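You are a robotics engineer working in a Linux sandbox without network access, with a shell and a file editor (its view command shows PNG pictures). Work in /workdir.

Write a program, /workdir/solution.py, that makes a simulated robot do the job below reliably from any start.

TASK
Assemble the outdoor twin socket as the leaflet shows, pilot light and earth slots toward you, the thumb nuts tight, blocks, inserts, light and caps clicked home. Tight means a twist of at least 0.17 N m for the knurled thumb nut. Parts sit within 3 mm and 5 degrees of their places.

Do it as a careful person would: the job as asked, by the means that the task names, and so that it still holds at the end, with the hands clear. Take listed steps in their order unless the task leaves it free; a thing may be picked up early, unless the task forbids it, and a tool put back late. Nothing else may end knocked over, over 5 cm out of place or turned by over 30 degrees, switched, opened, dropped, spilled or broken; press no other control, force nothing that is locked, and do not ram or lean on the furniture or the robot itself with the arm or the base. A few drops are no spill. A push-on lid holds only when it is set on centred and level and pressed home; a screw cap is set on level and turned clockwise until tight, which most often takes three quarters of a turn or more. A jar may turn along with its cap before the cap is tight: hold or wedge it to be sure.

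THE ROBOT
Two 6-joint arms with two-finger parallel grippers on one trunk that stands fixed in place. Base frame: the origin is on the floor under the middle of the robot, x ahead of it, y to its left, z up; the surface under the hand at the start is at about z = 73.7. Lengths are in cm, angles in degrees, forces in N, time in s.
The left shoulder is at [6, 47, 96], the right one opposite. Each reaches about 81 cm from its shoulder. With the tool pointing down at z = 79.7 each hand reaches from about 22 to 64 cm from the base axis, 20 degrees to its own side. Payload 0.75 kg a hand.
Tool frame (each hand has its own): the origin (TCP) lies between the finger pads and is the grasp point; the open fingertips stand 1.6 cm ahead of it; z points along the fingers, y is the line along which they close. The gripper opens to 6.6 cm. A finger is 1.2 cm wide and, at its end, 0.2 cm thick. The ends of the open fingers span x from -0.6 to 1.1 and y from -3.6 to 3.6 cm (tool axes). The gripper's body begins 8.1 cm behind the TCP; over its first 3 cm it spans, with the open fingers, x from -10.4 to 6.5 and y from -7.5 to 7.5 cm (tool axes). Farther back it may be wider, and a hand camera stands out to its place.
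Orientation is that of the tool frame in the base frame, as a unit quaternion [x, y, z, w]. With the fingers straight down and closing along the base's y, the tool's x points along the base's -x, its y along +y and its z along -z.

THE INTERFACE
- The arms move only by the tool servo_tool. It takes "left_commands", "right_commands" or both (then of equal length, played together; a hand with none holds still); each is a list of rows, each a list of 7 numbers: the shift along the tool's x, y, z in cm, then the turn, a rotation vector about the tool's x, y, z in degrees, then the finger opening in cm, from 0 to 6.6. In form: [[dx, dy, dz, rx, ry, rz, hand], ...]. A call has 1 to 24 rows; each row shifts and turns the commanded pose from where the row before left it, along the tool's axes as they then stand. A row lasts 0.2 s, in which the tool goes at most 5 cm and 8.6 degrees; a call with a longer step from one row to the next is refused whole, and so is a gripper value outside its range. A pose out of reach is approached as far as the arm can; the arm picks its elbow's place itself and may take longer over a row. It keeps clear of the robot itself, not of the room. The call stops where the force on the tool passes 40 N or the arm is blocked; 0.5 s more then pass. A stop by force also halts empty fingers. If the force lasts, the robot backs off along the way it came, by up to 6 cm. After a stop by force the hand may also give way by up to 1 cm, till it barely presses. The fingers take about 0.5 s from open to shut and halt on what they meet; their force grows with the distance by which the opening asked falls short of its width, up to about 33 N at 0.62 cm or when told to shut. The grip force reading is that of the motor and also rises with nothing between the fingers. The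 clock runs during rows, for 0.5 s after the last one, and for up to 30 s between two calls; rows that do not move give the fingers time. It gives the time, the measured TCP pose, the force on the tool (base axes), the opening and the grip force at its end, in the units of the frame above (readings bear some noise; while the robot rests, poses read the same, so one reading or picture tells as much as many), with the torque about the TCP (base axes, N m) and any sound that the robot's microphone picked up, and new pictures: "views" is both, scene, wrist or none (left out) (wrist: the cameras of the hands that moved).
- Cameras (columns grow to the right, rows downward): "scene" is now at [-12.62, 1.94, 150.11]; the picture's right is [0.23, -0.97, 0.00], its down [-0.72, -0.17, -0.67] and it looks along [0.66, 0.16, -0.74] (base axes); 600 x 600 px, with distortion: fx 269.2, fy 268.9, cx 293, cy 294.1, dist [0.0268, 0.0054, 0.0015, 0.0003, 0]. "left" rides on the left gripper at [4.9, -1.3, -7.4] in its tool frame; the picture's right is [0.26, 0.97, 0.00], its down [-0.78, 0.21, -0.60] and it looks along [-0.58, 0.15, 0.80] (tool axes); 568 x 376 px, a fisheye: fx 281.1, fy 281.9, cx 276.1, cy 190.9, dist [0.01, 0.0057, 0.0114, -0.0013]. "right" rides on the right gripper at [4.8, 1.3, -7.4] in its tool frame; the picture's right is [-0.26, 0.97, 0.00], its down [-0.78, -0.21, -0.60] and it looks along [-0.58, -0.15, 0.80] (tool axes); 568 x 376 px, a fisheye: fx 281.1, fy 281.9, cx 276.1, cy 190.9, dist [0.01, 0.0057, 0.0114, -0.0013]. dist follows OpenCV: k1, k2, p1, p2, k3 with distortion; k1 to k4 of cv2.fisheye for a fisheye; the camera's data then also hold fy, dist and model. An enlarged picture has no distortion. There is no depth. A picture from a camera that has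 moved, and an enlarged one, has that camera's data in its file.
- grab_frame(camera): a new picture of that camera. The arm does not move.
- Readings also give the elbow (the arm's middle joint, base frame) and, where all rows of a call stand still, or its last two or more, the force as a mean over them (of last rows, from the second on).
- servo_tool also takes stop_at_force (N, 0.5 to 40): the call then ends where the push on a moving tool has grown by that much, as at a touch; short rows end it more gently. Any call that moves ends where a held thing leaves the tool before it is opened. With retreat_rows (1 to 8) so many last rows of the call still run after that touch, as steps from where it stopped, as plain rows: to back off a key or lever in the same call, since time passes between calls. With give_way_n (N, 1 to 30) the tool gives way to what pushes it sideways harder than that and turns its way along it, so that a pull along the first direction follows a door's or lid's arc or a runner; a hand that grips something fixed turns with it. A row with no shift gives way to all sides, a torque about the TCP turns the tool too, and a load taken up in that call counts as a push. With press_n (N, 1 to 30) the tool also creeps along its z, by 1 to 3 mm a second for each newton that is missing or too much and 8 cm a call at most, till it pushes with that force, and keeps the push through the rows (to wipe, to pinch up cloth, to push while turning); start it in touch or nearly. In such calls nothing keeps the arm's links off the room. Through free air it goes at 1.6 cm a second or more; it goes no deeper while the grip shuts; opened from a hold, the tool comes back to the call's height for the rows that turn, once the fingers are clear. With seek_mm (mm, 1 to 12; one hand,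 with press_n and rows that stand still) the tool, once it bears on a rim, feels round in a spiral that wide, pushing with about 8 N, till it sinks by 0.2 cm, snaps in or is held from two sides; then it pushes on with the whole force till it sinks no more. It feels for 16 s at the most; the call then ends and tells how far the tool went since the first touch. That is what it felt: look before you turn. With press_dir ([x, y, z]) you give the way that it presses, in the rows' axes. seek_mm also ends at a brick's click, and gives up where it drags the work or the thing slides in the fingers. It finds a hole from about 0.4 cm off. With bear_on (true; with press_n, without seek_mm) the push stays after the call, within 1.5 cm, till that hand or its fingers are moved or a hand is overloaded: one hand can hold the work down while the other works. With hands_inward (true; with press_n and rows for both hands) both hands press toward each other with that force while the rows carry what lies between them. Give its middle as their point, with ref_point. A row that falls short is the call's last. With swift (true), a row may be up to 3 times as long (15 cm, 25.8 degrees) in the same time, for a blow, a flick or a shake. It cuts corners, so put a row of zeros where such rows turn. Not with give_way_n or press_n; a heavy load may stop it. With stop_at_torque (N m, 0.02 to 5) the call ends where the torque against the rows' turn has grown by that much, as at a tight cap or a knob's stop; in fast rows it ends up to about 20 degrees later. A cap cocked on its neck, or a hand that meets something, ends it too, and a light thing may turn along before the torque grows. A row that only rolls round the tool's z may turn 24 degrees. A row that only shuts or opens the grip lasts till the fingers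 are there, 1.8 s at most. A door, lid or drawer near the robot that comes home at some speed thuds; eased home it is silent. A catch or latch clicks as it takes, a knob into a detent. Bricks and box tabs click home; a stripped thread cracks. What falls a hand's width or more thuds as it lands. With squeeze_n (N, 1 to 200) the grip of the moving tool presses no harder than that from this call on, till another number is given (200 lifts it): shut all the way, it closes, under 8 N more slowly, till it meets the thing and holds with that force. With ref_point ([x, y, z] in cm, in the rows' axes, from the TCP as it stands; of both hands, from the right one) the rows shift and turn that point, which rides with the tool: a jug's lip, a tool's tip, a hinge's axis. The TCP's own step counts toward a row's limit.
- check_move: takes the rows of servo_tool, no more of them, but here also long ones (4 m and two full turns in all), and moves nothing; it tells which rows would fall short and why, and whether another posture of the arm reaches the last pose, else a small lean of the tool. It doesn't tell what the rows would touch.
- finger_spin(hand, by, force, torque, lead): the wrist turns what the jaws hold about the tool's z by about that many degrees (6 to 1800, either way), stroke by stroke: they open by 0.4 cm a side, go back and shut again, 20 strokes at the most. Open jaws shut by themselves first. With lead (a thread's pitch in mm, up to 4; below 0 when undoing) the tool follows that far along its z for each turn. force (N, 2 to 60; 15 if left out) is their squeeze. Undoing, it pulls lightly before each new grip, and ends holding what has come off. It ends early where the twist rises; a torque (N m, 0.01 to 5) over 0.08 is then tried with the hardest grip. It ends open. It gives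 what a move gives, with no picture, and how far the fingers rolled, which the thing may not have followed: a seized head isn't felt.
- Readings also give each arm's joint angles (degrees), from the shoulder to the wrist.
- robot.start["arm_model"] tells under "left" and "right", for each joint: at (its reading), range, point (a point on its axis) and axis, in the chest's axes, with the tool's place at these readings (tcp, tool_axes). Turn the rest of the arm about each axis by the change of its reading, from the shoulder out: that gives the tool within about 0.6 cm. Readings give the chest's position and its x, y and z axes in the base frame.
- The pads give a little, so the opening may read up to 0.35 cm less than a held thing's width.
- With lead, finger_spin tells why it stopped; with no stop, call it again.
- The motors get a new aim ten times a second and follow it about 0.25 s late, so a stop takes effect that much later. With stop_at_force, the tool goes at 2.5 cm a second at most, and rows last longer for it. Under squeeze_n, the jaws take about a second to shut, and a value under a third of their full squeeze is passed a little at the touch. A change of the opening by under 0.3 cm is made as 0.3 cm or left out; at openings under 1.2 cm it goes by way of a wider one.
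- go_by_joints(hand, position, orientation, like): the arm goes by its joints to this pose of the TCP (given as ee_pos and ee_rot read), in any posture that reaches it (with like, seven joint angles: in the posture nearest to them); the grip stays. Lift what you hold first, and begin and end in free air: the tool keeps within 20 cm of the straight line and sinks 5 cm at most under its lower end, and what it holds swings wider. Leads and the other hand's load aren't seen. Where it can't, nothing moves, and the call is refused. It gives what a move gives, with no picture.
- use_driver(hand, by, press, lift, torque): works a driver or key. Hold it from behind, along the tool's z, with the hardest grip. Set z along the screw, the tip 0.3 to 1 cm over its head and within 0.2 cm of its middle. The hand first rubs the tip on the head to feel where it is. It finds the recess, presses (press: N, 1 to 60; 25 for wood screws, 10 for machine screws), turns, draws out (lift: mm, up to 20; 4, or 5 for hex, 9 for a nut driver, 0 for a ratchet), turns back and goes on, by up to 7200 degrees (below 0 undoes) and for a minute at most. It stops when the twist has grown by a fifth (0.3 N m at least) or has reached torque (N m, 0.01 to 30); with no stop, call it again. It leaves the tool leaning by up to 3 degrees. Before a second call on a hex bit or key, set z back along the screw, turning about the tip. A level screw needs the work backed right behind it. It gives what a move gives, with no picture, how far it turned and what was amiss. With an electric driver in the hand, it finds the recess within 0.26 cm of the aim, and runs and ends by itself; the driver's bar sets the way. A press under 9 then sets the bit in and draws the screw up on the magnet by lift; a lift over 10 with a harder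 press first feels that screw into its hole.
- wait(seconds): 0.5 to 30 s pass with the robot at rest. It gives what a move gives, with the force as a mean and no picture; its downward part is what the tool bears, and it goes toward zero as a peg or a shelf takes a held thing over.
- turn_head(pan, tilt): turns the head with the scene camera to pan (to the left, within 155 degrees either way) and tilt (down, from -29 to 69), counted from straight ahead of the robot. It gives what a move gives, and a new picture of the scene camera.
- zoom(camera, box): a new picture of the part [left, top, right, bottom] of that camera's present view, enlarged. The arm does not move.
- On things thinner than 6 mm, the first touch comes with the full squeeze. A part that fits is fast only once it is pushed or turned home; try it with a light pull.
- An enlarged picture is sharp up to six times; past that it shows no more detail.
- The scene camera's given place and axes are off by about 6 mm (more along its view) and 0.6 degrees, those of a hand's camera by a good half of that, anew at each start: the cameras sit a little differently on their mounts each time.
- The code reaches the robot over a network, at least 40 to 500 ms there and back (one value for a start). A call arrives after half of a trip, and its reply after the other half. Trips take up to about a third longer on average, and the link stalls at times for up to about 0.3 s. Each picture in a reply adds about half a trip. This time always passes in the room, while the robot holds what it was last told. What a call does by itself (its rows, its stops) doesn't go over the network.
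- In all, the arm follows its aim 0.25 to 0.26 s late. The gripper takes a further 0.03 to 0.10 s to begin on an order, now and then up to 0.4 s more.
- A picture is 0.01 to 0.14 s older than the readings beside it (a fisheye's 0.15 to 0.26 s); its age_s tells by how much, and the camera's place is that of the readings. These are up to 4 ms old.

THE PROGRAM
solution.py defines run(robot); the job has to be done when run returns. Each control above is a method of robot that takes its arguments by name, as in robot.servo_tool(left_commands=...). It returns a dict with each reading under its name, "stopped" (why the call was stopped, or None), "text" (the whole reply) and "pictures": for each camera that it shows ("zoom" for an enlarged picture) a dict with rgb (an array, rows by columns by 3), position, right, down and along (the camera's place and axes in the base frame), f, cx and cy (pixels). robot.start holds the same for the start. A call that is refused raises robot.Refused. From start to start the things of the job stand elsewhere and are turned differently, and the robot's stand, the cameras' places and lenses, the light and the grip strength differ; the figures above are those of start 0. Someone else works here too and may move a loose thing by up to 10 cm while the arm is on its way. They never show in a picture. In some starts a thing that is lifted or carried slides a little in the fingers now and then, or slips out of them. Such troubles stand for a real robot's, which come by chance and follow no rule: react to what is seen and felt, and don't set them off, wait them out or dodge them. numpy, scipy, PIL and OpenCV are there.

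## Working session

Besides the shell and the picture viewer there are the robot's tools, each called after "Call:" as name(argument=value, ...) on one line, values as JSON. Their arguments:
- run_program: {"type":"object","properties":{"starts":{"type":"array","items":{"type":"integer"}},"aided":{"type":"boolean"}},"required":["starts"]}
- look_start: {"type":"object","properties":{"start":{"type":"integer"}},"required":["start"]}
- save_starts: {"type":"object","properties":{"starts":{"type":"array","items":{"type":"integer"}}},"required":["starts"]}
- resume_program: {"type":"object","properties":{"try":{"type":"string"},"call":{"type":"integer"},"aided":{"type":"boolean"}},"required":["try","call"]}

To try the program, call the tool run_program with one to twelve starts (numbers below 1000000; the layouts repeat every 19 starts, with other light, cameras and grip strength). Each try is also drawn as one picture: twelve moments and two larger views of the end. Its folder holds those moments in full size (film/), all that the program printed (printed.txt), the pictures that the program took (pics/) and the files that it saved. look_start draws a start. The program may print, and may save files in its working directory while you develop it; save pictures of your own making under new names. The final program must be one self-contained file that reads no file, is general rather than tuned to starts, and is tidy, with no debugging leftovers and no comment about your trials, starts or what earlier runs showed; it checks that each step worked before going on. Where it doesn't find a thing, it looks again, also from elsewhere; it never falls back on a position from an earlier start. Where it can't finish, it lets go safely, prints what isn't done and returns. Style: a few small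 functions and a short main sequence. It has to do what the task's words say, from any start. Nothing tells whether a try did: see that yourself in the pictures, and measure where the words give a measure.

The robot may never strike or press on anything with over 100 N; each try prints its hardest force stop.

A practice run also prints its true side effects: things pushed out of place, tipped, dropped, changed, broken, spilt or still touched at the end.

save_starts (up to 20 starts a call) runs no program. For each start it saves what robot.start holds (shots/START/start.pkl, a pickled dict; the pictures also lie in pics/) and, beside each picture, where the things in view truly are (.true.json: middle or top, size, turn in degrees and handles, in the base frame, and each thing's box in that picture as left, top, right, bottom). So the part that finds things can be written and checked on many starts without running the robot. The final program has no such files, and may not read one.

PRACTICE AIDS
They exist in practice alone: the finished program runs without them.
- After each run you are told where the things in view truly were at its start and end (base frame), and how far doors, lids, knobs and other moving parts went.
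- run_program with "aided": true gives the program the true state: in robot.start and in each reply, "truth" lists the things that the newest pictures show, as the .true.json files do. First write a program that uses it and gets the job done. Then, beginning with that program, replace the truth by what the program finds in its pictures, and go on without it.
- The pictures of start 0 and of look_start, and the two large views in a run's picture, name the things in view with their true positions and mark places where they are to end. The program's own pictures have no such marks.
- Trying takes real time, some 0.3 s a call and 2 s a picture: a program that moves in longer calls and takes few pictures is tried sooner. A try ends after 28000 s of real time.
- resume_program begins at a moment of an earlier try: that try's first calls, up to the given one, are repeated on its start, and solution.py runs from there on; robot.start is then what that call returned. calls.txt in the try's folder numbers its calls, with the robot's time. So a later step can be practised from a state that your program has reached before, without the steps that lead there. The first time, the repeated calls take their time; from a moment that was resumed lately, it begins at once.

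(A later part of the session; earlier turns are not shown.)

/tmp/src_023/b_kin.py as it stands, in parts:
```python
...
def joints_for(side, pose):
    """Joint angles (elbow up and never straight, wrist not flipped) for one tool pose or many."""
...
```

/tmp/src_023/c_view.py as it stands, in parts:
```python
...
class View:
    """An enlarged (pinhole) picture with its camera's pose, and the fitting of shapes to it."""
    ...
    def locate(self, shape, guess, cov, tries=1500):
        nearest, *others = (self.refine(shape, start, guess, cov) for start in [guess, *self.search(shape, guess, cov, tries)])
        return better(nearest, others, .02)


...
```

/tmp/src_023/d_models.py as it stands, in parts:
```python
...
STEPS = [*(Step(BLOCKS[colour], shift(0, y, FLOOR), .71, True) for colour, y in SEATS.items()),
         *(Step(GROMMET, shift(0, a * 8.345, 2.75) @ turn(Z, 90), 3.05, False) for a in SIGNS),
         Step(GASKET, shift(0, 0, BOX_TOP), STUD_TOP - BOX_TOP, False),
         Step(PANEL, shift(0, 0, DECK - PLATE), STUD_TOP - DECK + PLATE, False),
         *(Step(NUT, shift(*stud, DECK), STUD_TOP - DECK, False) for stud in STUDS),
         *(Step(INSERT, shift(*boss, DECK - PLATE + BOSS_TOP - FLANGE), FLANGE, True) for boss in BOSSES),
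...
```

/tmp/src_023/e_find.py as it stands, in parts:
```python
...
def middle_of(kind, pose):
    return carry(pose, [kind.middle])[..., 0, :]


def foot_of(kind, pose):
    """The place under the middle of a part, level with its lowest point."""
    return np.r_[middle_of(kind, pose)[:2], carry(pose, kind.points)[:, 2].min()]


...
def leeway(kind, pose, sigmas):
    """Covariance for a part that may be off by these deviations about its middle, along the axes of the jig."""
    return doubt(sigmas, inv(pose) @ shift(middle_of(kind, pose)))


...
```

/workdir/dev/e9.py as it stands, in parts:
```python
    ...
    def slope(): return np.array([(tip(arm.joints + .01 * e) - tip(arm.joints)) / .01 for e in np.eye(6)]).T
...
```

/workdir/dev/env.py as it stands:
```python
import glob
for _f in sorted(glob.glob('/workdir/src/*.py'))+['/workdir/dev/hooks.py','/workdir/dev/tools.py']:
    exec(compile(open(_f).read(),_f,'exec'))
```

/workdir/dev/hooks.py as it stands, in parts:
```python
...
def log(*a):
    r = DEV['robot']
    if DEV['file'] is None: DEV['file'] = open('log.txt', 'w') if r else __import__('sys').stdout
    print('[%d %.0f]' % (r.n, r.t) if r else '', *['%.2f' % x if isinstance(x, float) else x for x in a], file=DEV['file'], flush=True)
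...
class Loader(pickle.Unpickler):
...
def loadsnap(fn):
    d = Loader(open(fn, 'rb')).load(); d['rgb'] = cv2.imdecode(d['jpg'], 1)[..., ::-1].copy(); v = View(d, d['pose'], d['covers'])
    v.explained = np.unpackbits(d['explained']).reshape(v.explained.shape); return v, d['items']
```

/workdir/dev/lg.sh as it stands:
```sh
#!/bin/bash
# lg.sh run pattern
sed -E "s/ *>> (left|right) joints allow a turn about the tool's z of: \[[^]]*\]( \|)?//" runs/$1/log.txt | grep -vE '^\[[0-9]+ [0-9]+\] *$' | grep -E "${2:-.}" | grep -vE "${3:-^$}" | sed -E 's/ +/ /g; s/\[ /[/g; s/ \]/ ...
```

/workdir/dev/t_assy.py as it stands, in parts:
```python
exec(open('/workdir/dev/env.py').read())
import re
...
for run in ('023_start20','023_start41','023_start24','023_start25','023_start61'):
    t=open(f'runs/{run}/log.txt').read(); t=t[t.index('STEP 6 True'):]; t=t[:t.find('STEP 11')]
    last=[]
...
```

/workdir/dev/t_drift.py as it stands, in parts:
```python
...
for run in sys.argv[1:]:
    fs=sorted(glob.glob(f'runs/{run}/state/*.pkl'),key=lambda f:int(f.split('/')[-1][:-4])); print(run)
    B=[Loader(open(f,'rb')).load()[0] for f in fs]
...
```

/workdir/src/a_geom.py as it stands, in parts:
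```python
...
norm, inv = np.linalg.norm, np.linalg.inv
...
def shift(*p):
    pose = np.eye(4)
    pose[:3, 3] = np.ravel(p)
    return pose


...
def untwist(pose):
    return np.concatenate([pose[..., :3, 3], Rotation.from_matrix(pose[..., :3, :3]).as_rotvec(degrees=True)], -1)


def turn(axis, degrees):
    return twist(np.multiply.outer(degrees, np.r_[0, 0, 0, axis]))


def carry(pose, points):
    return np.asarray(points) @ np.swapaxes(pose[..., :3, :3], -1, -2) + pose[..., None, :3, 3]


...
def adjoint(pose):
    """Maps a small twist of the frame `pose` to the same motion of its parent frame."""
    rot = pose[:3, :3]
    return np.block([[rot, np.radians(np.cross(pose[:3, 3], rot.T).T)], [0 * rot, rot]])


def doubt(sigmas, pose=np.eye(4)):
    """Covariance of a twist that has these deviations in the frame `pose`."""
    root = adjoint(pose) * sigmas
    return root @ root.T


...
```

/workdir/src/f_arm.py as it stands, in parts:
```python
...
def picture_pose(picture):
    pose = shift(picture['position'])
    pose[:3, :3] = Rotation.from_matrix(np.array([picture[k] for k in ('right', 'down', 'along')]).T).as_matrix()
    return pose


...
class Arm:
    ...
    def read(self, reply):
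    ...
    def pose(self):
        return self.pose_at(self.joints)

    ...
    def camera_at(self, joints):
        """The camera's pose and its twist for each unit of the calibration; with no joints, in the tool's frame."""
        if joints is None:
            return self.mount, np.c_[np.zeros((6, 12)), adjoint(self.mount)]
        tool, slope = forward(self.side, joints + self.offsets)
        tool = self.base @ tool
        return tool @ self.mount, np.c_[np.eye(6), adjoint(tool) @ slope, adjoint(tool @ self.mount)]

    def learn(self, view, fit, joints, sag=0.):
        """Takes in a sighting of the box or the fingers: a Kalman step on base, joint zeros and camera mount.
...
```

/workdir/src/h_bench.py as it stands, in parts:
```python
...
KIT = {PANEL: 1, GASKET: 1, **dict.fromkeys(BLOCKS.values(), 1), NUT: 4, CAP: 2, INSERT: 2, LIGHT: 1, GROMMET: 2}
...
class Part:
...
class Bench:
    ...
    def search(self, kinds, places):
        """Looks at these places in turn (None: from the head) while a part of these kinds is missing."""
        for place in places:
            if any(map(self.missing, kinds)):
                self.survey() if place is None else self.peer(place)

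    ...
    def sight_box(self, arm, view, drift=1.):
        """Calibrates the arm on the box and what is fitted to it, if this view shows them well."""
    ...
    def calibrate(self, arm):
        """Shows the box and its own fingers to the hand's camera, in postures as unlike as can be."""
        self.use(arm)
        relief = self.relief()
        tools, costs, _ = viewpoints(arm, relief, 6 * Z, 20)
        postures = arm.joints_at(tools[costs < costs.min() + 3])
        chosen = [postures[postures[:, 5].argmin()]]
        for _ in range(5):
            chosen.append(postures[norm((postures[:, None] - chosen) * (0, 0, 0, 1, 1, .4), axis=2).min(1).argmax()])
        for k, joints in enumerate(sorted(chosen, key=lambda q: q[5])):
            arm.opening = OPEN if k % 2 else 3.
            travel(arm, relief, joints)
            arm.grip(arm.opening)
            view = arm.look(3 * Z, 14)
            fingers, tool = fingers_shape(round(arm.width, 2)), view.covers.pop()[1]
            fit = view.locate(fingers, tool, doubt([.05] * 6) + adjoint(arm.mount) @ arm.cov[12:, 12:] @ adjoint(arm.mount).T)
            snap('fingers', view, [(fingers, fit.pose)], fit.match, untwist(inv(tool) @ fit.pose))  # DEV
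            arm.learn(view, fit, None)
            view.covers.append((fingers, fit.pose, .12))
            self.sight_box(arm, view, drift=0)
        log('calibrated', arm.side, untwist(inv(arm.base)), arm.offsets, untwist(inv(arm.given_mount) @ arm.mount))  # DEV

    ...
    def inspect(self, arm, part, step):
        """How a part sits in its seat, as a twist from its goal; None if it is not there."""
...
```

```bash
cd /workdir; cat > dev/t_filter.py <<'EOF'
# replays the hand pictures of a run through the calibration filter
exec(open('/workdir/dev/env.py').read())
import re; np.set_printoptions(precision=2)
run='runs/'+sys.argv[1]; last=[]
def snap(name,view,items,*t): last[:]=t
pics=[(json.load(open(f)),f) for f in sorted(glob.glob(run+'/pics/*zoom.json'),key=lambda f:int(f.split('/')[-1].split('_')[0]))]
states=[Loader(open(f,'rb')).load() for f in sorted(glob.glob(run+'/state/*.pkl'),key=lambda f:int(f.split('/')[-1][:-4]))]
b=states[0][0]; b.parts=[]; level=shift(b.jig[:3,3])@turn(Z,untwist(b.jig)[5])
for a in b.arms: a.base,a.offsets,a.mount=inv(level),np.zeros(6),a.given_mount; a.cov=np.diag(np.array([1.5, 1.5, 1.5, .1, .1, 1, 1.5, 1, 1, 3, 3, 3, .4, .4, .6, .4, .4, .4]) ** 2)
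k=0; step=-1; view=None; ncal=0
for line in open(run+'/log.txt'):
    if 'calibrated' in line: ncal+=1
    m=re.search(r'CHECKPOINT (\d+)',line)
    if m:
        step=int(m[1]); b.parts=[Part(s.kind,s.goal) for s in STEPS[:step]]
        for p in b.parts: p.fitted=True
        print('STEP',step,*[f'{untwist(inv(a.base))} {a.offsets}' for a in b.arms],flush=True)
    m=re.search(r'#(\d+)_(box|fingers|inspect|examine) (.*)',line)
    if not m: continue
    old,items=loadsnap(f'{run}/snaps/{m[1]}_{m[2]}.pkl'); k0=k
    while abs(pics[k][0]['cx']-.5-old.centre[0])+abs(pics[k][0]['cy']-.5-old.centre[1])+abs(pics[k][0]['f']-old.f)>.01 or norm(carry(b.arms[0].base,[pics[k][0]['position']])[0]-old.pose[:3,3])>5: k+=1
    if view is None or k!=k0 or (m[2]!='inspect' and ncal==2):
        if k==k0 and view is not None:
            j=k+1
            while j<len(pics) and abs(cv2.imread(pics[j][1][:-4]+'png')[...,::-1].astype(int)-old.rgb).mean()>abs(view.rgb.astype(int)-old.rgb).mean() and j<k+4: j+=1
            if j<k+4 and j<len(pics): k=j
        d=dict(pics[k][0],rgb=cv2.imread(pics[k][1][:-4]+'png')[...,::-1].copy())
        ref=states[max(step,0)][0]
        arm=b.arms[ncal if ncal<2 else np.argmin([norm(inv(old.covers[0][1])@old.pose-a.mount) for a in ref.arms])]
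        joints=joints_for(arm.side,picture_pose(d)@inv(arm.given_mount)); pose,slope=arm.camera_at(joints)
        view=View(d,pose,[(s,pose@inv(old.pose)@p,g) for s,p,g in old.covers]); view.joints,view.cov=joints,slope@arm.cov@slope.T
        view.point=middle_of(STEPS[step].kind,STEPS[step].goal) if step>=0 else 3*Z
    if m[2]=='fingers':
        s=items[0][0]; fit=view.locate(s,view.pose@inv(arm.mount),doubt([.05] * 6) + adjoint(arm.mount) @ arm.cov[12:, 12:] @ adjoint(arm.mount).T)
        arm.learn(view,fit,None); view.covers.append((s,fit.pose,.12))
    elif m[2]=='box':
        b.sight_box(arm,view,drift=float(ncal==2)); print(m[1],arm.side[0],'box %.2f %d'%tuple(last[:2]),last[2],'| old',re.sub(' +',' ',m[3]))
    elif m[2]=='inspect':
        st=STEPS[step]; part=Part(st.kind,view.pose@inv(old.pose)@items[0][1])
        class A: look=lambda *a:view
        sb=b.sight_box; b.sight_box=lambda *a:0; off=b.inspect(A,part,st); b.sight_box=sb
        print(m[1],'  inspect',last[0],'%.2f %d %.2f'%tuple(last[1:4]),last[4],'| old',re.sub(' +',' ',m[3]))
    else:
        kind=next(k for k in KIT if k.shape is items[0][0]); p=view.pose@inv(old.pose)@items[0][1]
        f=view.locate(kind.shape,p,leeway(kind,p,(.5,.5,.6,1,1,5)),1000); print(m[1],arm.side[0],'  examine',kind.name,'%.2f'%f.match,foot_of(kind,f.pose))
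EOF
(python dev/t_filter.py 023_start61 > /tmp/f61.txt 2>&1 &); python dev/t_filter.py 023_start20 > /tmp/f20.txt 2>&1; sed -E 's/ +/ /g; s/\[ /[/g' /tmp/f61.txt | cut -c1-190
```

```text
/workdir/dev/t_filter.py:7: DeprecationWarning: Pickle, copy, and deepcopy support will be removed from itertools in Python 3.14.
 states=[Loader(open(f,'rb')).load() for f in sorted(glob.glob(run+'/state/*.pkl'),key=lambda f:int(f.split('/')[-1][:-4]))]
002 l box 0.90 437 [-0.03 -2.14 0.02 -2. -0.37 -0.41] | old 0.90 437 [-0.03 -2.14 0.02 -2. -0.37 -0.41]
004 l box 0.86 458 [0.12 0.27 -0.01 0.34 0.14 0.57] | old 0.86 458 [0.12 0.27 -0.01 0.34 0.13 0.57]
006 l box 0.88 328 [-0.07 -0.02 0. -0.09 0.1 -0.06] | old 0.88 328 [-0.07 -0.02 0. -0.08 0.1 -0.06]
008 l box 0.88 517 [0.01 -0.06 0.02 -0.01 0.04 -0.04] | old 0.88 517 [0.01 -0.06 0.02 -0.01 0.04 -0.04]
010 l box 0.88 414 [-0.03 0.07 -0.06 0.14 0.07 0.04] | old 0.88 414 [-0.03 0.07 -0.06 0.13 0.06 0.04]
012 l box 0.88 522 [-0.05 0. 0.02 -0.01 -0.04 -0.02] | old 0.88 522 [-0.04 0. 0.02 -0.01 -0.04 -0.02]
014 r box 0.92 303 [0.5 -0.95 0.25 -2.64 -3.9 2.43] | old 0.92 303 [0.51 -0.95 0.25 -2.64 -3.9 2.43]
016 r box 0.91 439 [-0.1 0.1 -0.02 0.08 0.09 0.14] | old 0.91 439 [-0.1 0.1 -0.02 0.08 0.09 0.14]
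018 r box 0.89 253 [-0.04 0.12 0.02 0.15 -0.03 0.03] | old 0.89 253 [-0.04 0.12 0.02 0.14 -0.04 0.03]
020 r box 0.87 436 [-0.09 0.07 0.01 0.11 0.13 0.21] | old 0.87 436 [-0.09 0.07 0.01 0.11 0.12 0.2 ]
022 r box 0.89 396 [0.02 0.01 -0.02 0.01 -0.08 0.16] | old 0.89 397 [0.02 0.01 -0.02 0.02 -0.08 0.15]
024 r box 0.88 503 [0.03 0.12 0.05 0.15 -0.07 0.1 ] | old 0.87 503 [0.03 0.12 0.05 0.14 -0.07 0.1 ]
026 l examine grommet 0.82 [8.53 -3.9 0.07]
STEP 0 [48.45 6.61 74.45 0.04 -0.02 6.1 ] [0.41 0. -0.24 0.97 2.06 -0.01] [47.24 6.78 74.32 0.03 0.1 5.97] [-0.33 -0.29 0.37 3.47 1.13 1.71]
030 r examine blue block 0.75 [-18.26 -27.29 -0.11]
034 l examine blue block 0.82 [-10.73 9.1 -0.03]
038 l box 0.78 177 [0.04 0.02 -0.01 -0.11 -0.07 -0.1 ] | old 0.78 177 [0.04 0.02 -0.01 -0.1 -0.07 -0.09]
040 l box 0.68 128 [-0. 0. -0.04 0.04 -0.04 0.04] | old 0.68 127 [0. 0.01 -0.04 0.06 -0.03 0.03]
041 l box 0.78 220 [-0.02 -0.01 0.06 -0.03 -0.04 0.12] | old 0.79 220 [-0.02 -0.01 0.06 -0.03 -0.03 0.12]
042 inspect blue block 0.88 253 0.52 [-0.1 0.03 -0.09 0.7 2.06 0.34] | old blue block 0.87 253 0.51 [-0.09 0.03 -0.09 0.71 1.8 0.36]
STEP 1 [48.45 6.63 74.46 0.04 -0.03 6.17] [0.41 -0.01 -0.23 0.97 2.06 -0.01] [47.24 6.78 74.32 0.03 0.1 5.97] [-0.33 -0.29 0.37 3.47 1.13 1.71]
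043 r examine red block 0.78 [-14.69 -33.55 0.03]
047 l examine red block 0.79 [-10.83 9.01 -0.04]
051 l box 0.79 241 [0.02 -0.05 0.01 0.11 -0.03 -0.02] | old 0.77 303 [0.02 -0.05 0.01 0.11 -0.02 -0.02]
053 l box 0.78 176 [-0. 0. -0.03 0.11 0.01 -0.02] | old 0.74 268 [-0. 0. -0.02 0.04 0.02 -0.03]
054 l box 0.76 347 [-0.01 0. 0. 0.13 -0.06 0.03] | old 0.71 526 [-0.01 0. 0. 0.05 -0.05 0.03]
055 inspect red block 0.67 285 0.38 [0. 0.07 -0.12 2.9 0.02 0.39] | old red block 0.68 276 0.39 [0.01 -0.09 -0.17 -0.2 0.14 0.08]
STEP 2 [48.47 6.58 74.46 0.04 -0.03 6.15] [0.41 -0.01 -0.23 0.97 2.05 0. ] [47.24 6.78 74.32 0.03 0.1 5.97] [-0.33 -0.29 0.37 3.47 1.13 1.71]
056 r examine green block 0.84 [-17.63 -18.23 0. ]
060 r examine green block 0.78 [-14. -17.86 0.01]
064 l examine green block 0.79 [-10.97 8.97 -0.11]
068 l box 0.78 282 [-0. 0.03 -0.03 0.03 -0.05 -0.01] | old 0.75 467 [-0. 0.03 -0.02 -0.04 -0.03 -0.01]
070 l box 0.76 193 [0. 0.02 0. 0.02 -0.04 0.01] | old 0.72 318 [0. 0.02 -0. -0.01 -0.04 0.03]
071 l box 0.70 387 [0. -0.06 0.05 0.05 -0.02 0. ] | old 0.68 737 [0. -0.06 0.04 0.01 -0. 0. ]
072 inspect green block 0.76 228 0.41 [0.01 0.01 -0.13 0.26 -0.55 0.23] | old green block 0.76 238 0.42 [0. 0.01 -0.12 0.32 -0.46 0.2 ]
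STEP 3 [48.47 6.58 74.48 0.05 -0.04 6.15] [0.41 -0.01 -0.22 0.97 2.05 0.01] [47.24 6.78 74.32 0.03 0.1 5.97] [-0.33 -0.29 0.37 3.47 1.13 1.71]
073 l examine grommet 0.97 [-11. 2.13 -0.02]
077 l box 0.77 333 [0.09 -0.05 -0.03 -0.01 -0.12 -0.06] | old 0.72 705 [0.09 -0.05 -0.03 -0.04 -0.09 -0.07]
079 l box 0.75 287 [-0.01 0.01 0.02 -0.04 -0.08 -0.01] | old 0.72 625 [-0.02 0. 0.01 -0.08 -0.07 -0.03]
080 l box 0.73 326 [0.03 -0.03 0.01 -0.06 -0.13 0.01] | old 0.71 668 [0.03 -0.03 0.01 -0.09 -0.09 0.01]
081 inspect grommet 0.87 129 0.36 [-0.04 0.03 0.08 -0.15 0.27 -0.05] | old grommet 0.87 129 0.35 [-0.04 0.03 0.02 -0.13 0.26 -0.06]
STEP 4 [48.55 6.56 74.48 0.06 -0.04 6.08] [0.45 -0.02 -0.21 0.96 2.05 0.06] [47.24 6.78 74.32 0.03 0.1 5.97] [-0.33 -0.29 0.37 3.47 1.13 1.71]
082 r examine grommet 0.94 [-4.88 -11.51 0.04]
086 r box 0.81 407 [0.08 -0.12 0.03 -0.1 0.06 -0.02] | old 0.82 844 [0.08 -0.12 0.03 -0.09 0.06 -0.01]
088 r box 0.74 354 [0.01 0. -0.06 -0.14 0.03 -0.02] | old 0.73 717 [0.01 0. -0.05 -0.1 0. -0.02]
089 r box 0.76 337 [0.01 0.03 0.01 -0.1 0.06 -0.01] | old 0.74 657 [0.01 0.03 0.02 -0.02 0.04 -0.03]
090 inspect grommet 0.88 110 0.33 [0.01 -0.04 0.08 -1.12 0.13 -0.26] | old grommet 0.88 108 0.33 [0.01 -0.03 0.02 -0.96 -0.02 -0.23]
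STEP 5 [48.55 6.56 74.48 0.06 -0.04 6.08] [0.45 -0.02 -0.21 0.96 2.05 0.06] [47.35 6.71 74.34 0.02 0.1 5.94] [-0.33 -0.3 0.38 3.47 1.13 1.7 ]
091 l examine gasket 0.81 [-10.1 24.08 1.09]
095 l box 0.65 450 [-0.02 0. 0.02 -0. -0.02 0.11] | old 0.65 939 [-0. -0.01 0. 0. -0.04 0.24]
097 l box 0.64 333 [0. -0.02 -0.02 0.02 -0.02 -0.02] | old 0.62 754 [0.01 -0.02 -0.02 0.03 -0.05 0.02]
098 l box 0.57 309 [-0.01 -0.02 0.05 0.04 -0.05 0.1 ] | old 0.60 744 [-0.01 -0.01 0.04 0.01 -0.02 -0.01]
099 inspect gasket 0.80 364 0.44 [0.05 -0.03 -0.03 0.07 -0.14 0.16] | old gasket 0.83 386 0.47 [0.05 -0.04 0.05 0.06 0.01 0.12]
STEP 6 [48.53 6.54 74.5 0.06 -0.04 6.22] [0.45 -0.01 -0.21 0.96 2.05 0.06] [47.35 6.71 74.34 0.02 0.1 5.94] [-0.33 -0.3 0.38 3.47 1.13 1.7 ]
100 l examine panel 0.68 [5.03 24.1 1.03]
104 l box 0.00 0 [0. 0. 0. 0. 0. 0.] | old 0.00 0 [0. 0. 0. 0. 0. 0.]
106 l box 0.00 0 [0. 0. 0. 0. 0. 0.] | old 0.00 0 [0. 0. 0. 0. 0. 0.]
107 l box 0.70 34 [-0.03 0.06 -0.01 0.04 0.03 -0.06] | old 0.76 51 [-0.03 0.05 0. 0.04 0.02 -0.09]
108 inspect panel 0.72 589 0.40 [0.01 0.05 0.03 -0. -0.42 0.46] | old panel 0.83 407 0.46 [0.01 -0.01 0.08 -0.09 -0.03 0.5 ]
STEP 7 [48.5 6.57 74.5 0.05 -0.04 6.18] [0.44 -0.02 -0.21 0.96 2.05 0.04] [47.35 6.71 74.34 0.02 0.1 5.94] [-0.33 -0.3 0.38 3.47 1.13 1.7 ]
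109 r examine nut 0.77 [13.36 -11.77 -0.14]
113 l examine nut 0.78 [-9.81 1.24 -0.26]
117 l box 0.67 236 [-0.01 0.18 -0.16 -0. -0.1 0.09] | old 0.70 184 [-0.01 0.18 -0.07 0.22 -0.1 0.07]
119 l box 0.70 157 [-0.04 -0.03 0.11 -0.12 -0.13 -0.11] | old 0.74 121 [-0.06 -0.02 0.13 0.09 -0.05 -0.17]
120 l box 0.70 309 [-0.01 -0.01 0.1 -0.02 -0.09 -0.07] | old 0.74 250 [-0.03 0.02 0.11 -0.01 0.08 0.03]
121 inspect nut 0.84 87 0.42 [0.01 -0.08 0.22 0.16 -0.28 -0. ] | old nut 0.84 87 0.42 [0.02 -0.05 0.36 -0.09 -0.34 0.3 ]
122 l box 0.67 321 [0.03 0. 0.02 0.01 -0.14 0.01] | old 0.78 248 [0.01 -0.07 -0.01 -0.14 -0.02 -0.18]
123 inspect nut 0.91 82 0.45 [-0.06 -0.04 0.1 1.52 2.68 -0.03] | old nut 0.87 82 0.42 [-0.04 0.01 0.29 0.79 1.74 0. ]
124 l box 0.69 295 [0.01 0.08 -0.05 0.08 -0.18 -0.06] | old 0.75 225 [-0.02 0.05 -0.03 -0.12 -0.02 -0.06]
125 inspect nut 0.89 79 0.43 [-0.1 -0.03 0.05 1.59 4.09 -0.01] | old nut 0.87 80 0.41 [-0.09 0.04 0.22 1.32 3.32 0.01]
126 l box 0.68 290 [0.04 0.01 0.02 0.02 -0.22 -0.22] | old 0.74 224 [0.01 0.01 0.04 -0.05 -0.04 -0.2 ]
127 inspect nut 0.91 78 0.44 [-0.1 -0.02 0.02 2.22 3.87 -0.02] | old nut 0.91 79 0.44 [-0.09 0.04 0.16 1.89 3.75 -0. ]
128 l box 0.68 291 [-0.04 -0.03 0.02 0.07 -0.19 0.14] | old 0.78 223 [-0.05 -0.07 0.01 -0.18 -0.04 0.18]
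129 inspect nut 0.92 79 0.44 [-0.09 -0.02 -0.06 2.06 4.65 0.05] | old nut 0.91 79 0.44 [-0.08 0.06 0.1 2. 4.34 0. ]
130 l box 0.67 285 [0.05 0.01 -0. 0.06 -0.2 -0.09] | old 0.77 220 [0.03 0. 0.01 -0.03 -0.08 -0.11]
131 inspect nut 0.91 78 0.44 [-0.05 -0. -0.15 2.27 4.29 0.01] | old nut 0.91 78 0.44 [-0.06 0.08 0.02 2.19 4.42 -0. ]
132 l box 0.69 291 [-0.02 0.01 -0.01 0.02 -0.15 0.1 ] | old 0.76 220 [-0.03 0.02 0. -0.03 -0.02 0.17]
133 inspect nut 0.82 83 0.40 [0.03 -0.06 -0.14 0.33 0.23 0.09] | old nut 0.81 82 0.38 [0.03 0.02 0.01 0.31 0.26 0. ]
134 l box 0.67 284 [0.03 0.02 -0.01 0.03 -0.18 0.06] | old 0.79 221 [0.01 0.01 -0.02 -0.05 -0.04 0.02]
135 inspect nut 0.82 82 0.39 [0.01 -0.06 -0.2 0.14 1.15 0.06] | old nut 0.80 82 0.38 [0.03 0.02 -0.03 0.12 0.5 -0. ]
STEP 8 [48.34 6.76 74.41 0.07 -0.05 6. ] [0.45 0.09 -0.27 0.96 2.06 0.09] [47.35 6.71 74.34 0.02 0.1 5.94] [-0.33 -0.3 0.38 3.47 1.13 1.7 ]
136 r examine nut 0.75 [11.8 -19.61 -0.09]
140 r box 0.55 251 [-0.25 0.11 0.02 -0.11 -0.01 0.34] | old 0.58 232 [-0.28 0.1 0.16 -0.1 -0. 0.43]
142 r box 0.67 192 [0.15 -0.18 -0.03 -0.38 0.09 -0.25] | old 0.53 206 [0.07 -0.34 -0. -0.82 0.16 0.19]
143 r box 0.78 121 [-0.05 0.08 0.04 0.27 -0.37 -0.02] | old 0.85 88 [0.03 0.24 0.03 0.42 -0.28 -0.7 ]
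144 inspect nut 0.75 104 0.39 [0.1 0.01 0.36 1.19 0.18 -0.18] | old nut 0.75 104 0.39 [0.11 -0. 0.45 1.4 0.53 -0. ]
145 r box 0.58 297 [0. -0.12 -0.12 -0.23 -0.14 0.38] | old 0.60 250 [0. -0.13 -0.13 -0.21 -0.02 0.08]
146 inspect nut 0.78 104 0.41 [0.03 0.01 0.31 0.12 -0.56 -0. ] | old nut 0.78 104 0.41 [0.08 0.02 0.41 0.67 -0.33 -0.01]
147 r box 0.75 293 [0.05 -0.01 0.02 -0.31 0.15 -0.44] | old 0.55 292 [0.08 -0.09 0. -0.39 0.08 -0.06]
148 inspect nut 0.73 111 0.39 [-0.03 0.03 0.37 0.46 -0.16 0. ] | old nut 0.71 111 0.37 [-0.05 -0.02 0.51 0.86 -0.22 0. ]
149 r box 0.73 288 [0.06 -0.02 0.03 -0.22 0.07 -0.06] | old 0.55 283 [0.06 -0.02 -0.01 -0.34 0.02 0.15]
150 inspect nut 0.71 110 0.37 [-0.03 -0.02 0.36 0.17 0.27 0.1 ] | old nut 0.70 110 0.36 [-0.05 0.01 0.46 1.11 0.35 0. ]
151 r box 0.70 288 [0.05 -0.06 -0.04 -0.32 0.09 0.15] | old 0.57 280 [-0.01 -0.08 0.03 -0.13 0.06 0.19]
152 inspect nut 0.72 110 0.38 [-0.08 -0.08 0.38 -1.68 1.32 0.16] | old nut 0.70 109 0.36 [-0.05 0.03 0.42 0.31 1.5 0.03]
153 r box 0.71 282 [-0. -0. -0.01 -0.25 0.13 0.05] | old 0.57 271 [-0.01 0.02 0.04 -0.02 0.11 0.09]
154 inspect nut 0.73 109 0.38 [-0.1 -0.11 0.38 -1.08 1.51 0.14] | old nut 0.73 110 0.38 [-0.06 -0.01 0.42 0.06 1.49 0.04]
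155 r box 0.71 289 [-0.08 -0. -0.06 -0.23 0.16 -0.25] | old 0.58 276 [-0.08 0.03 -0. 0.08 0.1 -0.21]
156 inspect nut 0.73 108 0.39 [-0.11 -0.1 0.36 -1.75 1.4 0.11] | old nut 0.73 108 0.39 [-0.07 -0.01 0.39 -0.61 1.49 0.06]
157 r box 0.72 290 [0.02 -0.07 -0.03 -0.2 0.04 -0.01] | old 0.58 280 [0.02 -0.05 -0. -0.04 0.05 0.03]
158 inspect nut 0.69 110 0.36 [-0.08 -0.18 0.4 -1.02 1.13 0.1 ] | old nut 0.70 110 0.36 [-0.05 -0.07 0.42 0.12 1.22 0.03]
159 r box 0.74 283 [-0.02 0.01 -0.03 -0.2 0.04 0.06] | old 0.59 273 [-0.02 0.03 -0. -0.02 0.11 0.01]
160 inspect nut 0.73 110 0.39 [-0.09 -0.19 0.4 -2.34 1.22 0.08] | old nut 0.73 109 0.39 [-0.06 -0.09 0.42 -1.13 1.1 0.07]
161 r box 0.74 279 [0. -0.05 -0.06 -0.24 0.06 0.09] | old 0.59 268 [-0. -0.03 -0.03 -0.02 0.04 0.16]
162 inspect nut 0.71 110 0.38 [-0.06 -0.15 0.34 -2.09 1.33 0.06] | old nut 0.72 108 0.37 [-0.03 -0.02 0.35 -0.89 1.08 0. ]
163 r box 0.75 286 [-0. 0. -0.01 -0.23 0.09 0. ] | old 0.57 276 [-0.01 0.03 0.02 -0.04 0.05 0.05]
164 inspect nut 0.70 111 0.36 [-0.08 -0.14 0.33 -2.28 0.55 0.11] | old nut 0.71 110 0.37 [-0.04 -0.02 0.34 -1.1 0.42 0.02]
165 r box 0.72 283 [0.02 -0.02 0.01 -0.19 0.06 0.05] | old 0.58 272 [0.01 0.01 0.04 0.07 0.04 0.18]
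166 inspect nut 0.75 110 0.40 [-0.08 -0.16 0.32 -2.35 1.01 0.19] | old nut 0.74 110 0.39 [-0.05 -0.05 0.34 -1.18 0.92 0.02]
167 r box 0.73 288 [-0.06 -0.04 -0.06 -0.27 0.13 -0.27] | old 0.56 280 [-0.05 -0. -0.03 -0.01 0.11 -0.27]
168 inspect nut 0.74 110 0.40 [-0.11 -0.16 0.29 -2.38 0.74 0.15] | old nut 0.75 110 0.40 [-0.08 -0.06 0.31 -1.27 0.73 0.03]
169 r box 0.73 289 [0.04 -0.03 -0.01 -0.2 0.04 0.19] | old 0.57 280 [0.05 0. 0. -0.01 0.02 0.14]
170 inspect nut 0.73 108 0.39 [-0.05 -0.12 0.25 -2.14 0.04 0.14] | old nut 0.74 110 0.39 [-0.02 -0.01 0.28 -0.98 0.02 0.02]
171 r box 0.75 284 [-0.03 -0.02 -0. -0.15 0.04 0.03] | old 0.58 273 [-0.02 0.01 0.03 0.07 0.05 -0.02]
172 inspect nut 0.75 110 0.40 [-0.05 -0.18 0.29 -2.27 1.04 0.04] | old nut 0.76 110 0.41 [-0.02 -0.06 0.3 -1.02 0.87 0.01]
173 r box 0.74 287 [-0.06 -0.03 -0.03 -0.12 0.09 -0.24] | old 0.53 281 [0. 0. -0.08 -0.19 0.14 -0.26]
174 inspect nut 0.73 108 0.39 [-0.03 -0.07 0.18 -0.09 -0.17 0.04] | old nut 0.74 108 0.39 [-0.05 0.01 0.23 0.97 -0.28 0.01]
175 r box 0.75 278 [0.04 -0.03 -0.02 -0.15 -0. 0.15] | old 0.59 265 [0.01 -0.03 -0.02 -0.09 -0.02 0.11]
176 inspect nut 0.74 108 0.39 [-0.05 -0.14 0.22 -1.85 1.66 0.03] | old nut 0.73 109 0.38 [-0.03 -0.04 0.26 -0.59 1.28 0.01]
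177 r box 0.75 278 [-0.06 -0.02 -0.02 -0.15 0.08 -0.21] | old 0.59 270 [-0.06 -0.01 -0. -0.03 0.08 -0.23]
178 inspect nut 0.76 109 0.40 [-0.06 -0.14 0.21 -2.2 0.77 -0.04] | old nut 0.76 108 0.40 [-0.03 -0.04 0.25 -0.93 0.52 0.01]
179 r box 0.74 289 [0.06 -0.03 -0.02 -0.21 0.01 0.19] | old 0.58 275 [0.05 -0. 0. -0.03 -0. 0.2 ]
180 inspect nut 0.75 108 0.40 [-0.08 -0.15 0.21 -1.8 1.24 -0.01] | old nut 0.74 108 0.39 [-0.05 -0.06 0.25 -0.62 1. 0.01]
181 r box 0.75 288 [0.02 -0. -0.06 -0.22 0.07 -0.04] | old 0.55 289 [0.06 0.02 -0.07 -0.1 -0.06 0.23]
182 inspect nut 0.75 111 0.40 [-0.12 -0.22 0.23 -2.37 1. 0.23] | old nut 0.76 111 0.41 [-0.14 -0.11 0.26 -0.99 0.82 0. ]
183 r box 0.74 286 [0.02 -0.01 -0.02 -0.2 0.04 0.05] | old 0.54 284 [0.03 0.02 -0.06 -0.17 0. 0.05]
184 inspect nut 0.75 111 0.41 [-0.12 -0.22 0.22 -2.39 1.23 0.31] | old nut 0.75 110 0.40 [-0.15 -0.16 0.28 -1.16 1.01 0.01]
185 r box 0.75 282 [-0. 0.02 0. -0.19 0.04 0.05] | old 0.56 280 [0.02 0.06 -0.05 -0.2 0.07 -0.21]
186 inspect nut 0.74 111 0.39 [-0.11 -0.23 0.22 -2.52 0.95 0.2 ] | old nut 0.74 111 0.40 [-0.14 -0.18 0.31 -1.26 0.85 0.02]
187 r box 0.71 280 [-0.03 -0.07 -0.01 -0.18 0.07 -0.05] | old 0.59 267 [-0.02 -0.03 -0.04 -0.17 0.02 -0.34]
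188 inspect nut 0.75 107 0.39 [-0.08 -0.17 0.15 -2.33 1. 0.01] | old nut 0.75 104 0.39 [-0.08 -0.14 0.26 -1.12 0.94 0.04]
189 r box 0.77 283 [-0.05 -0.04 -0.04 -0.23 0.1 -0.18] | old 0.55 281 [-0.01 -0.06 -0.03 -0.25 0.02 -0.12]
190 inspect nut 0.76 111 0.41 [-0.1 -0.22 0.16 -2.49 1.22 0.09] | old nut 0.75 111 0.41 [-0.13 -0.16 0.24 -1.15 0.92 0.04]
191 r box 0.73 273 [0.04 0.02 -0.01 -0.23 0.05 0.19] | old 0.59 259 [0. 0.04 0.03 0.03 0.01 0.14]
192 inspect nut 0.74 108 0.39 [-0.08 -0.13 0.1 -2.17 1.26 0.01] | old nut 0.75 108 0.39 [-0.07 -0.06 0.18 -0.73 0.85 0.01]
193 r box 0.77 286 [-0.08 -0.03 -0.02 -0.22 0.08 -0.33] | old 0.53 288 [-0.03 -0.01 -0. -0.06 -0.03 -0.19]
194 inspect nut 0.77 111 0.42 [-0.08 -0.18 0.11 -2.39 0.59 0.14] | old nut 0.77 111 0.42 [-0.11 -0.1 0.17 -0.93 0.46 0.02]
195 r box 0.76 286 [-0.04 -0.11 -0.07 -0.27 0.07 -0.14] | old 0.55 286 [-0.01 -0.07 -0.08 -0.17 -0. -0.26]
196 inspect nut 0.74 110 0.40 [-0.07 -0.18 0.07 -2.48 1. 0.08] | old nut 0.74 110 0.40 [-0.11 -0.12 0.15 -1.12 0.75 0.01]
197 r box 0.76 281 [0.05 0.02 -0.01 -0.14 -0.01 0.01] | old 0.56 284 [0.07 0.05 -0.03 -0.05 -0.02 -0.13]
198 inspect nut 0.74 110 0.40 [-0.05 -0.18 0.09 -2.32 0.51 0.05] | old nut 0.76 109 0.41 [-0.09 -0.13 0.19 -0.92 0.49 0.05]
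199 r box 0.77 285 [-0.04 -0.04 -0.02 -0.2 0.05 -0.14] | old 0.55 286 [-0.02 -0.03 -0.01 -0.09 -0.02 -0.2 ]
200 inspect nut 0.77 111 0.42 [-0.06 -0.18 0.06 -2.27 0.83 0.01] | old nut 0.78 111 0.42 [-0.11 -0.12 0.16 -0.92 0.63 0.04]
201 r box 0.75 289 [-0.05 -0.07 -0.03 -0.26 0.12 0.12] | old 0.55 294 [-0.04 -0.03 -0.05 -0.06 -0.17 0.22]
202 inspect nut 0.79 111 0.43 [-0.08 -0.18 0.04 -2.1 0.95 0.16] | old nut 0.79 112 0.44 [-0.12 -0.13 0.15 -0.75 0.69 0.03]
STEP 9 [48.34 6.76 74.41 0.07 -0.05 6. ] [0.45 0.09 -0.27 0.96 2.06 0.09] [47.49 6.52 74.39 -0.08 0.09 5.59] [-0.61 -0.32 0.36 3.49 1.14 1.54]
203 r examine nut 0.87 [-6.28 -32.35 -0.3 ]
204 r examine nut 0.81 [-6.39 -32.32 -0.08]
208 r examine nut 0.77 [-10.04 -11.41 -0.11]
212 l box 0.64 194 [0.13 -0.16 0.05 0.02 0.11 -0.05] | old 0.67 173 [0.14 -0.06 -0.03 -0.09 -0.03 -0.25]
214 l box 0.74 140 [-0.15 0.09 -0.03 0.23 0.48 0.26] | old 0.75 91 [-0.13 0.06 0.01 0.34 -0.04 0.11]
216 l box 0.75 144 [-0.06 -0.02 -0.01 0.1 0.22 0.13] | old 0.73 93 [-0.01 -0.04 0.02 -0.29 -0.14 0.18]
217 l box 0.71 447 [0.04 0.01 -0.09 -0.03 -0.14 0.18] | old 0.69 528 [0.09 0.05 0.01 0.19 0.07 0.33]
218 inspect nut 0.83 103 0.44 [0.05 0.03 0.36 0.57 -0.37 5.43] | old nut 0.83 103 0.44 [0.03 -0.01 0.46 0.41 -0.16 5.4 ]
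219 l box 0.74 321 [0.03 0.06 0.08 0.04 0.21 0.05] | old 0.75 273 [0.02 -0.01 0.05 -0. 0.08 0.06]
220 inspect nut 0.81 103 0.43 [0.01 0.01 0.39 0.92 1.45 0.02] | old nut 0.81 103 0.43 [0.01 0.03 0.47 0.81 1.28 0. ]
221 l box 0.71 305 [-0.07 0. -0.03 0.04 0.2 0.02] | old 0.76 270 [-0.04 0.01 -0.04 0.04 0.12 0.11]
222 inspect nut 0.79 103 0.41 [-0. 0. 0.24 0.62 1.04 0. ] | old nut 0.79 103 0.42 [-0.01 0.02 0.34 0.93 1.39 -0. ]
223 l box 0.70 301 [-0.02 0.01 -0.01 0.05 0.19 -0.04] | old 0.74 252 [-0.02 0.01 -0.01 0. 0.14 -0.06]
224 inspect nut 0.74 103 0.38 [0.01 0.01 0.19 0.79 0.84 0. ] | old nut 0.74 103 0.39 [-0. 0.02 0.28 1.12 1.32 -0.01]
225 l box 0.69 307 [0.03 -0.01 0.01 0.01 0.16 -0.35] | old 0.73 258 [0.04 -0.01 -0. -0.01 0.07 -0.32]
226 inspect nut 0.78 103 0.41 [0.04 -0.01 0.16 0.61 1.35 0.01] | old nut 0.79 103 0.41 [0.04 -0.01 0.27 0.59 1.51 -0. ]
227 l box 0.70 296 [-0.03 0.01 0.02 0.02 0.22 -0.17] | old 0.74 246 [-0. 0.02 0.01 0.07 0.1 -0.11]
228 inspect nut 0.76 103 0.39 [-0. 0.02 0.03 0.95 1.12 0.14] | old nut 0.76 103 0.39 [-0. 0.02 0.12 0.83 0.97 0. ]
229 l box 0.70 303 [-0.04 -0.02 0. 0.02 0.18 -0.12] | old 0.74 254 [-0.03 -0.02 -0.02 0. 0.09 -0.17]
230 inspect nut 0.75 103 0.39 [-0.01 0.02 -0.05 1.17 1.77 0.1 ] | old nut 0.77 103 0.40 [-0.01 0.02 0.05 1.09 1.29 0. ]
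231 l box 0.70 286 [-0.03 -0.03 0.03 0.03 0.19 0.08] | old 0.74 236 [-0.02 -0.02 0.01 0.05 0.11 0.07]
232 inspect nut 0.75 103 0.39 [0. 0.03 -0.1 1.44 1.04 0.09] | old nut 0.75 103 0.39 [0.01 0.02 0.02 1.22 0.91 0. ]
233 l box 0.71 290 [-0.07 -0.01 -0. 0.04 0.19 0.01] | old 0.75 241 [-0.06 -0.01 -0.01 0.04 0.1 -0.03]
234 inspect nut 0.74 103 0.38 [-0.01 0.02 -0.1 1.2 1.81 0.06] | old nut 0.75 103 0.39 [-0.01 0.01 0.01 1.07 1.5 -0. ]
STEP 10 [48.46 6.66 74.42 0.05 -0.03 6.08] [0.5 0.05 -0.26 0.95 2.06 0.05] [47.49 6.52 74.39 -0.08 0.09 5.59] [-0.61 -0.32 0.36 3.49 1.14 1.54]
235 r examine nut 0.84 [-1.76 -34.29 -0.17]
236 r examine nut 0.90 [-1.67 -34.41 -0.26]
237 r examine nut 0.86 [-1.65 -34.39 -0.24]
238 r examine nut 0.85 [-1.59 -34.34 -0.25]
239 r examine nut 0.91 [-1.64 -34.42 -0.22]
240 r examine nut 0.90 [-1.67 -34.4 -0.21]
241 r examine nut 0.89 [-1.63 -34.39 -0.23]
242 r examine nut 0.91 [-1.67 -34.4 -0.24]
243 r examine nut 0.90 [-1.66 -34.45 -0.25]
244 r examine nut 0.88 [-1.68 -34.36 -0.24]
```

```bash
cd /workdir; (python dev/t_filter.py 023_start41 > /tmp/f41.txt 2>&1 &); python dev/t_filter.py 023_start24 > /tmp/f24.txt 2>&1; sleep 20; for n in 20 41 24; do echo == $n; sed -E 's/ +/ /g; s/\[ /[/g; s/\| old.*//' /tmp/f$n.txt | awk '/STEP 7/{p=1} p' | grep -E 'STEP (11|15)|SHOVED|examine|inspect (ins|lig|cap)|Error' | cut -c1-170; done
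```

```text
== 20
128 l examine nut 0.76 [-13.98 7.24 -0.2 ]
151 r examine nut 0.76 [3.16 -26.54 -0.09]
206 r examine nut 0.86 [-0.29 -31.26 -0.2 ]
210 r examine nut 0.77 [-15.07 -9.45 -0.07]
212 r examine nut 0.76 [-15.04 -9.43 -0.08]
235 r examine nut 0.72 [-7.34 -32.95 -0.06]
STEP 11 [46.88 5.89 74.51 -0.02 0.09 4.86] [-0.76 0.06 0.21 2.7 -0.59 0.41] [47.02 5.24 74.26 -0.07 0.07 4.44] [-0.95 0.15 0.18 1.22 -0.09 1.17]
274 r examine insert 0.92 [4.12 -15.9 -0.12]
282 inspect insert 0.95 179 0.37 [0.03 0.02 0.05 0.01 0.2 0.02] 
283 r examine insert 0.90 [12.62 -23.5 -0.13]
291 inspect insert 0.96 152 0.28 [-0.01 0.01 0.11 -0.04 0.58 -0.12] 
292 r examine light 0.66 [-5.97 -26.04 0.04]
295 r examine light 0.76 [-6.08 -25.79 0.01]
299 r examine light 0.78 [-10.05 -21.02 -0.03]
311 inspect light 0.86 136 0.44 [-0.03 0.04 0.04 0.22 -0.64 -0.09] 
312 r examine cap 0.83 [-13.72 -1.59 0.05]
320 inspect cap 0.87 201 0.49 [0.06 -0.01 -0.13 -0.12 0.14 0.16] 
STEP 15 [46.75 5.89 74.46 -0.02 0.09 4.52] [-0.76 0.05 0.21 2.7 -0.59 0.41] [47.15 5.26 74.18 -0.08 0.07 4.39] [-0.94 0.18 0.14 1.21 -0.09 1.19]
321 r examine cap 0.80 [13.12 -35.68 -1.09]
329 inspect cap 0.73 136 0.35 [0.03 -0.01 -0.02 -0.04 0.02 0.18] 
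== 41
120 l examine nut 0.74 [-12.43 -7.09 -0.11]
143 r examine nut 0.77 [4.43 -14.53 -0.01]
190 r examine nut 0.77 [0.04 -25.99 -0.18]
194 r examine nut 0.74 [-14.78 -10.98 -0.21]
207 l examine nut 0.78 [4.36 7.3 7.48]
250 r examine nut 0.78 [-4.95 -32.26 -0.26]
STEP 11 [49.01 4.4 74.51 0.04 -0.09 -6.32] [-0.06 -0.03 0.12 1.48 0.31 -1.77] [49.04 3.29 74.51 -0.1 -0.11 -7.59] [-0.2 -0.35 0.22 -1.03 0.85 -1.38]
273 r examine insert 0.88 [11.72 -29.47 0.1 ]
277 r examine insert 0.88 [-12.8 -6.98 0.03]
285 inspect insert 0.89 161 0.26 [-0.04 0.05 -0.01 0.33 0.49 -0.05] 
286 r examine insert 0.71 [0.01 -38.65 -0.93]
287 r examine insert 0.66 [0.07 -38.55 -0.93]
288 r examine insert 0.77 [0. -38.7 -0.9]
292 l examine insert 0.85 [-11.98 10.11 -0.06]
300 inspect insert 0.93 156 0.27 [-0.01 -0. 0.04 -0.01 0.12 0.4 ] 
301 r examine light 0.68 [-8.19 -24.84 0.06]
305 r examine light 0.65 [2.88 -30.57 0.12]
313 inspect light 0.77 138 0.39 [-0.06 0.03 0.09 0.32 -1.47 -0. ] 
314 r examine cap 0.77 [-11.57 1.26 -0.02]
322 inspect cap 0.76 138 0.38 [0.01 -0.02 -0.07 -1.15 -0.05 -0.11] 
STEP 15 [49.03 4.34 74.51 0.05 -0.09 -6.41] [-0.04 -0.03 0.11 1.48 0.31 -1.76] [49.14 3.31 74.57 -0.1 -0.11 -7.61] [-0.2 -0.36 0.24 -1.03 0.85 -1.36]
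323 r examine cap 0.80 [11.02 -8.76 0.1 ]
331 inspect cap 0.68 150 0.33 [-0.02 -0.02 -0. -0.48 -0.26 0.13] 
== 24
130 r examine nut 0.75 [2.98 -16.5 -0.01]
134 r examine nut 0.74 [-15.86 -6.04 -0.04]
159 r examine nut 0.76 [-5.5 -26.26 -0.14]
206 r examine nut 0.73 [0.41 -30.25 -0.23]
210 r examine nut 0.69 [-15.93 -6.3 -0.17]
247 r examine nut 0.69 [0.46 -37.1 -0.83]
251 r examine nut 0.77 [-12.89 -19.18 -0.19]
STEP 11 [47.9 4.15 74.24 -0.13 0.1 -1.12] [-1.07 0.17 0.15 4.4 0.73 -0.18] [48.31 3.16 74.3 -0.08 -0.05 -1.19] [-0.22 -0.25 0.21 -0.48 0.04 -0.3 ]
274 r examine insert 0.88 [-14.29 -0.16 -0. ]
282 inspect insert 0.90 181 0.34 [-0. 0.02 0.07 0.18 -0.05 -0.37] 
283 l examine insert 0.86 [8.3 11.94 -0.15]
287 l examine insert 0.88 [-12.05 8.87 -0.05]
295 inspect insert 0.87 159 0.24 [-0.02 0.05 0.04 0.44 0.24 0.16] 
296 r examine light 0.67 [-3.24 -32.28 -0.1 ]
304 inspect light 0.83 137 0.43 [-0.06 -0.02 0.08 -0.12 -1.42 0.78] 
305 r examine cap 0.85 [-12.91 -11.33 -0.03]
313 inspect cap 0.76 133 0.36 [-0.01 0. -0.07 0.04 -0.49 0. ] 
STEP 15 [47.86 4.15 74.25 -0.12 0.1 -1.55] [-1.08 0.18 0.14 4.41 0.73 -0.18] [48.32 3.23 74.39 -0.1 -0.07 -1.37] [-0.2 -0.22 0.21 -0.5 0.03 -0.34]
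314 r examine cap 0.85 [7.63 -31.68 -0.11]
322 inspect cap 0.73 149 0.36 [-0.01 -0.03 -0.05 -0.55 -0.14 0.04] 
```

```bash
cd /workdir; dev/lg.sh 023_start41 . 'settle' | awk -F'[][ ]' '$2>=635 && $2<=690' | cut -c1-220
```

```text
[639 1249] #194_examine nut tilt 0 [0.39 0.73 0.21 0.47 0.17 0.55]
[639 1249] plan left cost 10.2 take 0.8 w 2.20 tilt 18 skew [0. -0. 0.] [-62. 49. 72. -3. 40. 7.]
[644 1268] #195_pick 0.73 105 [0.22 -0.06 -0.09 0.24 0.02 0.04]
[648 1274] gripped 2.09 of 2.20 force 26.60 off [0.1 -0. 0.13 0. 0.2 0.]
[650 1276] #196_held 0.88 [-0.01 0.01 -0.04 0.25 0.39 -0.09] n 71 w 2.09 
[650 1276] place 8 24 9.45 [4.1 7.6 6.85 0. 0. 120.] [-42. 53. 50. 16. 70. -69.]
[653 1281] #197_held 0.73 [-0.01 0.02 0.02 -0.06 -1.63 0.01] n 71 w 2.09 
[653 1281] #198_box 0.70 146 [0.12 -0. -0.01 0.24 -0.01 -0.17]
[655 1285] peck [0.07 0.16 -0.35] [-3. 2.4 3.9]
[656 1285] #199_held 0.76 [-0.03 -0. -0.11 0.31 -0.5 -0.09] n 67 w 2.05 
[656 1285] #200_box 0.79 88 [-0.01 0.04 -0.01 0.07 0.03 0.42]
[656 1285] seen [0.03 -0.17 -0.23 -0.71 -0.07 -0.25] T [4.16 -7.65 0.9] -85.0 0 [-4.05 7.56 0.9] 52.0 0 [4.11 7.56 1.4] 7.0 0 P [48.9, 4.0, 81.7] -97.0 0
[658 1288] peck [-0.06 -0.06 -0.09] [-3.5 2. 1.3]
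[659 1288] #201_held 0.76 [0.01 -0. -0.02 0.14 -0.43 -0.04] n 66 w 2.05 
[659 1288] #202_box 0.80 91 [-0.04 0.02 -0.01 0.1 -0.01 0.29]
[659 1288] seen [-0.07 0.04 -0.08 -0.24 0.49 -0.31] T [4.26 -7.64 0.9] -85.0 0 [-4.05 7.56 0.9] 52.0 0 [4.02 7.45 1.5] 7.0 1 P [48.8, 4.0, 81.7] -97.0 0
[660 1293] first stroke 140 [-0.08 -0.02 0.65 -0.5 0.17 -129.55] [-5.5 3.7 -0.6] [-0.04 -0.06 0.]
[664 1297] #203_box 0.64 647 [0.11 -0.01 0.04 -0.26 -0.12 -0.07]
[664 1297] #204_inspect nut 0.80 105 0.37 [0.29 -0.22 0.59 9.65 3.45 -0.]
[664 1297] SETBACK it is not in its seat 
[670 1305] #205_box 0.70 535 [0.04 0.01 -0.03 0.08 0.06 -0.03]
[670 1305] #206_inspect nut 0.80 105 0.43 [0.29 -0.2 0.56 9.96 3.11 -0.04]
[672 1308] #207_examine nut tilt 10 [0.37 0.73 0.21 0.52 0.2 0.48]
[672 1308] plan left cost 7.0 take 0.9 w 2.20 tilt 10 skew [0. -0. 0.] [-38. 52. 49. 1. 69. 17.]
[676 1315] #208_pick 0.74 94 [-0.05 0.11 0.07 0.03 0.28 0.76]
[681 1322] gripped 2.07 of 2.20 force 26.40 off [0.03 -0. 0.04 0. 0.01 -0.]
[683 1324] #209_held 0.69 [0.23 -0.03 -0.18 10. -6.67 -3.12] n 87 w 2.19 SLID
[683 1324] place 2 24 8.01 [4.1 7.6 6.85 0. 0. 30.] [-41. 55. 46. 13. 72. -20.]
[687 1328] #210_held 0.71 [-0.04 0. 0.06 -0.29 -1.47 -0.01] n 87 w 2.19 
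[687 1328] #211_box 0.74 161 [-0.05 -0.14 0.02 -0.24 -0.14 -0.07]
[689 1332] peck [0.04 0.01 -0.2] [-5.4 5.2 2.4]
[690 1332] #212_held 0.72 [0.01 0.01 -0.04 -0.31 -0.72 0.04] n 87 w 2.19 
[690 1332] #213_box 0.79 111 [0.01 -0. -0.02 -0.1 -0.04 0.14]
[690 1332] seen [0.04 -0.02 -0.15 -0.07 -0.21 -0.07] T [4.06 -7.66 0.9] -85.0 0 [-4.15 7.55 0.9] 52.0 0 [4.01 7.54 1.4] -116.0 0 P [48.9, 3.9, 81.7] -97.0 0
```

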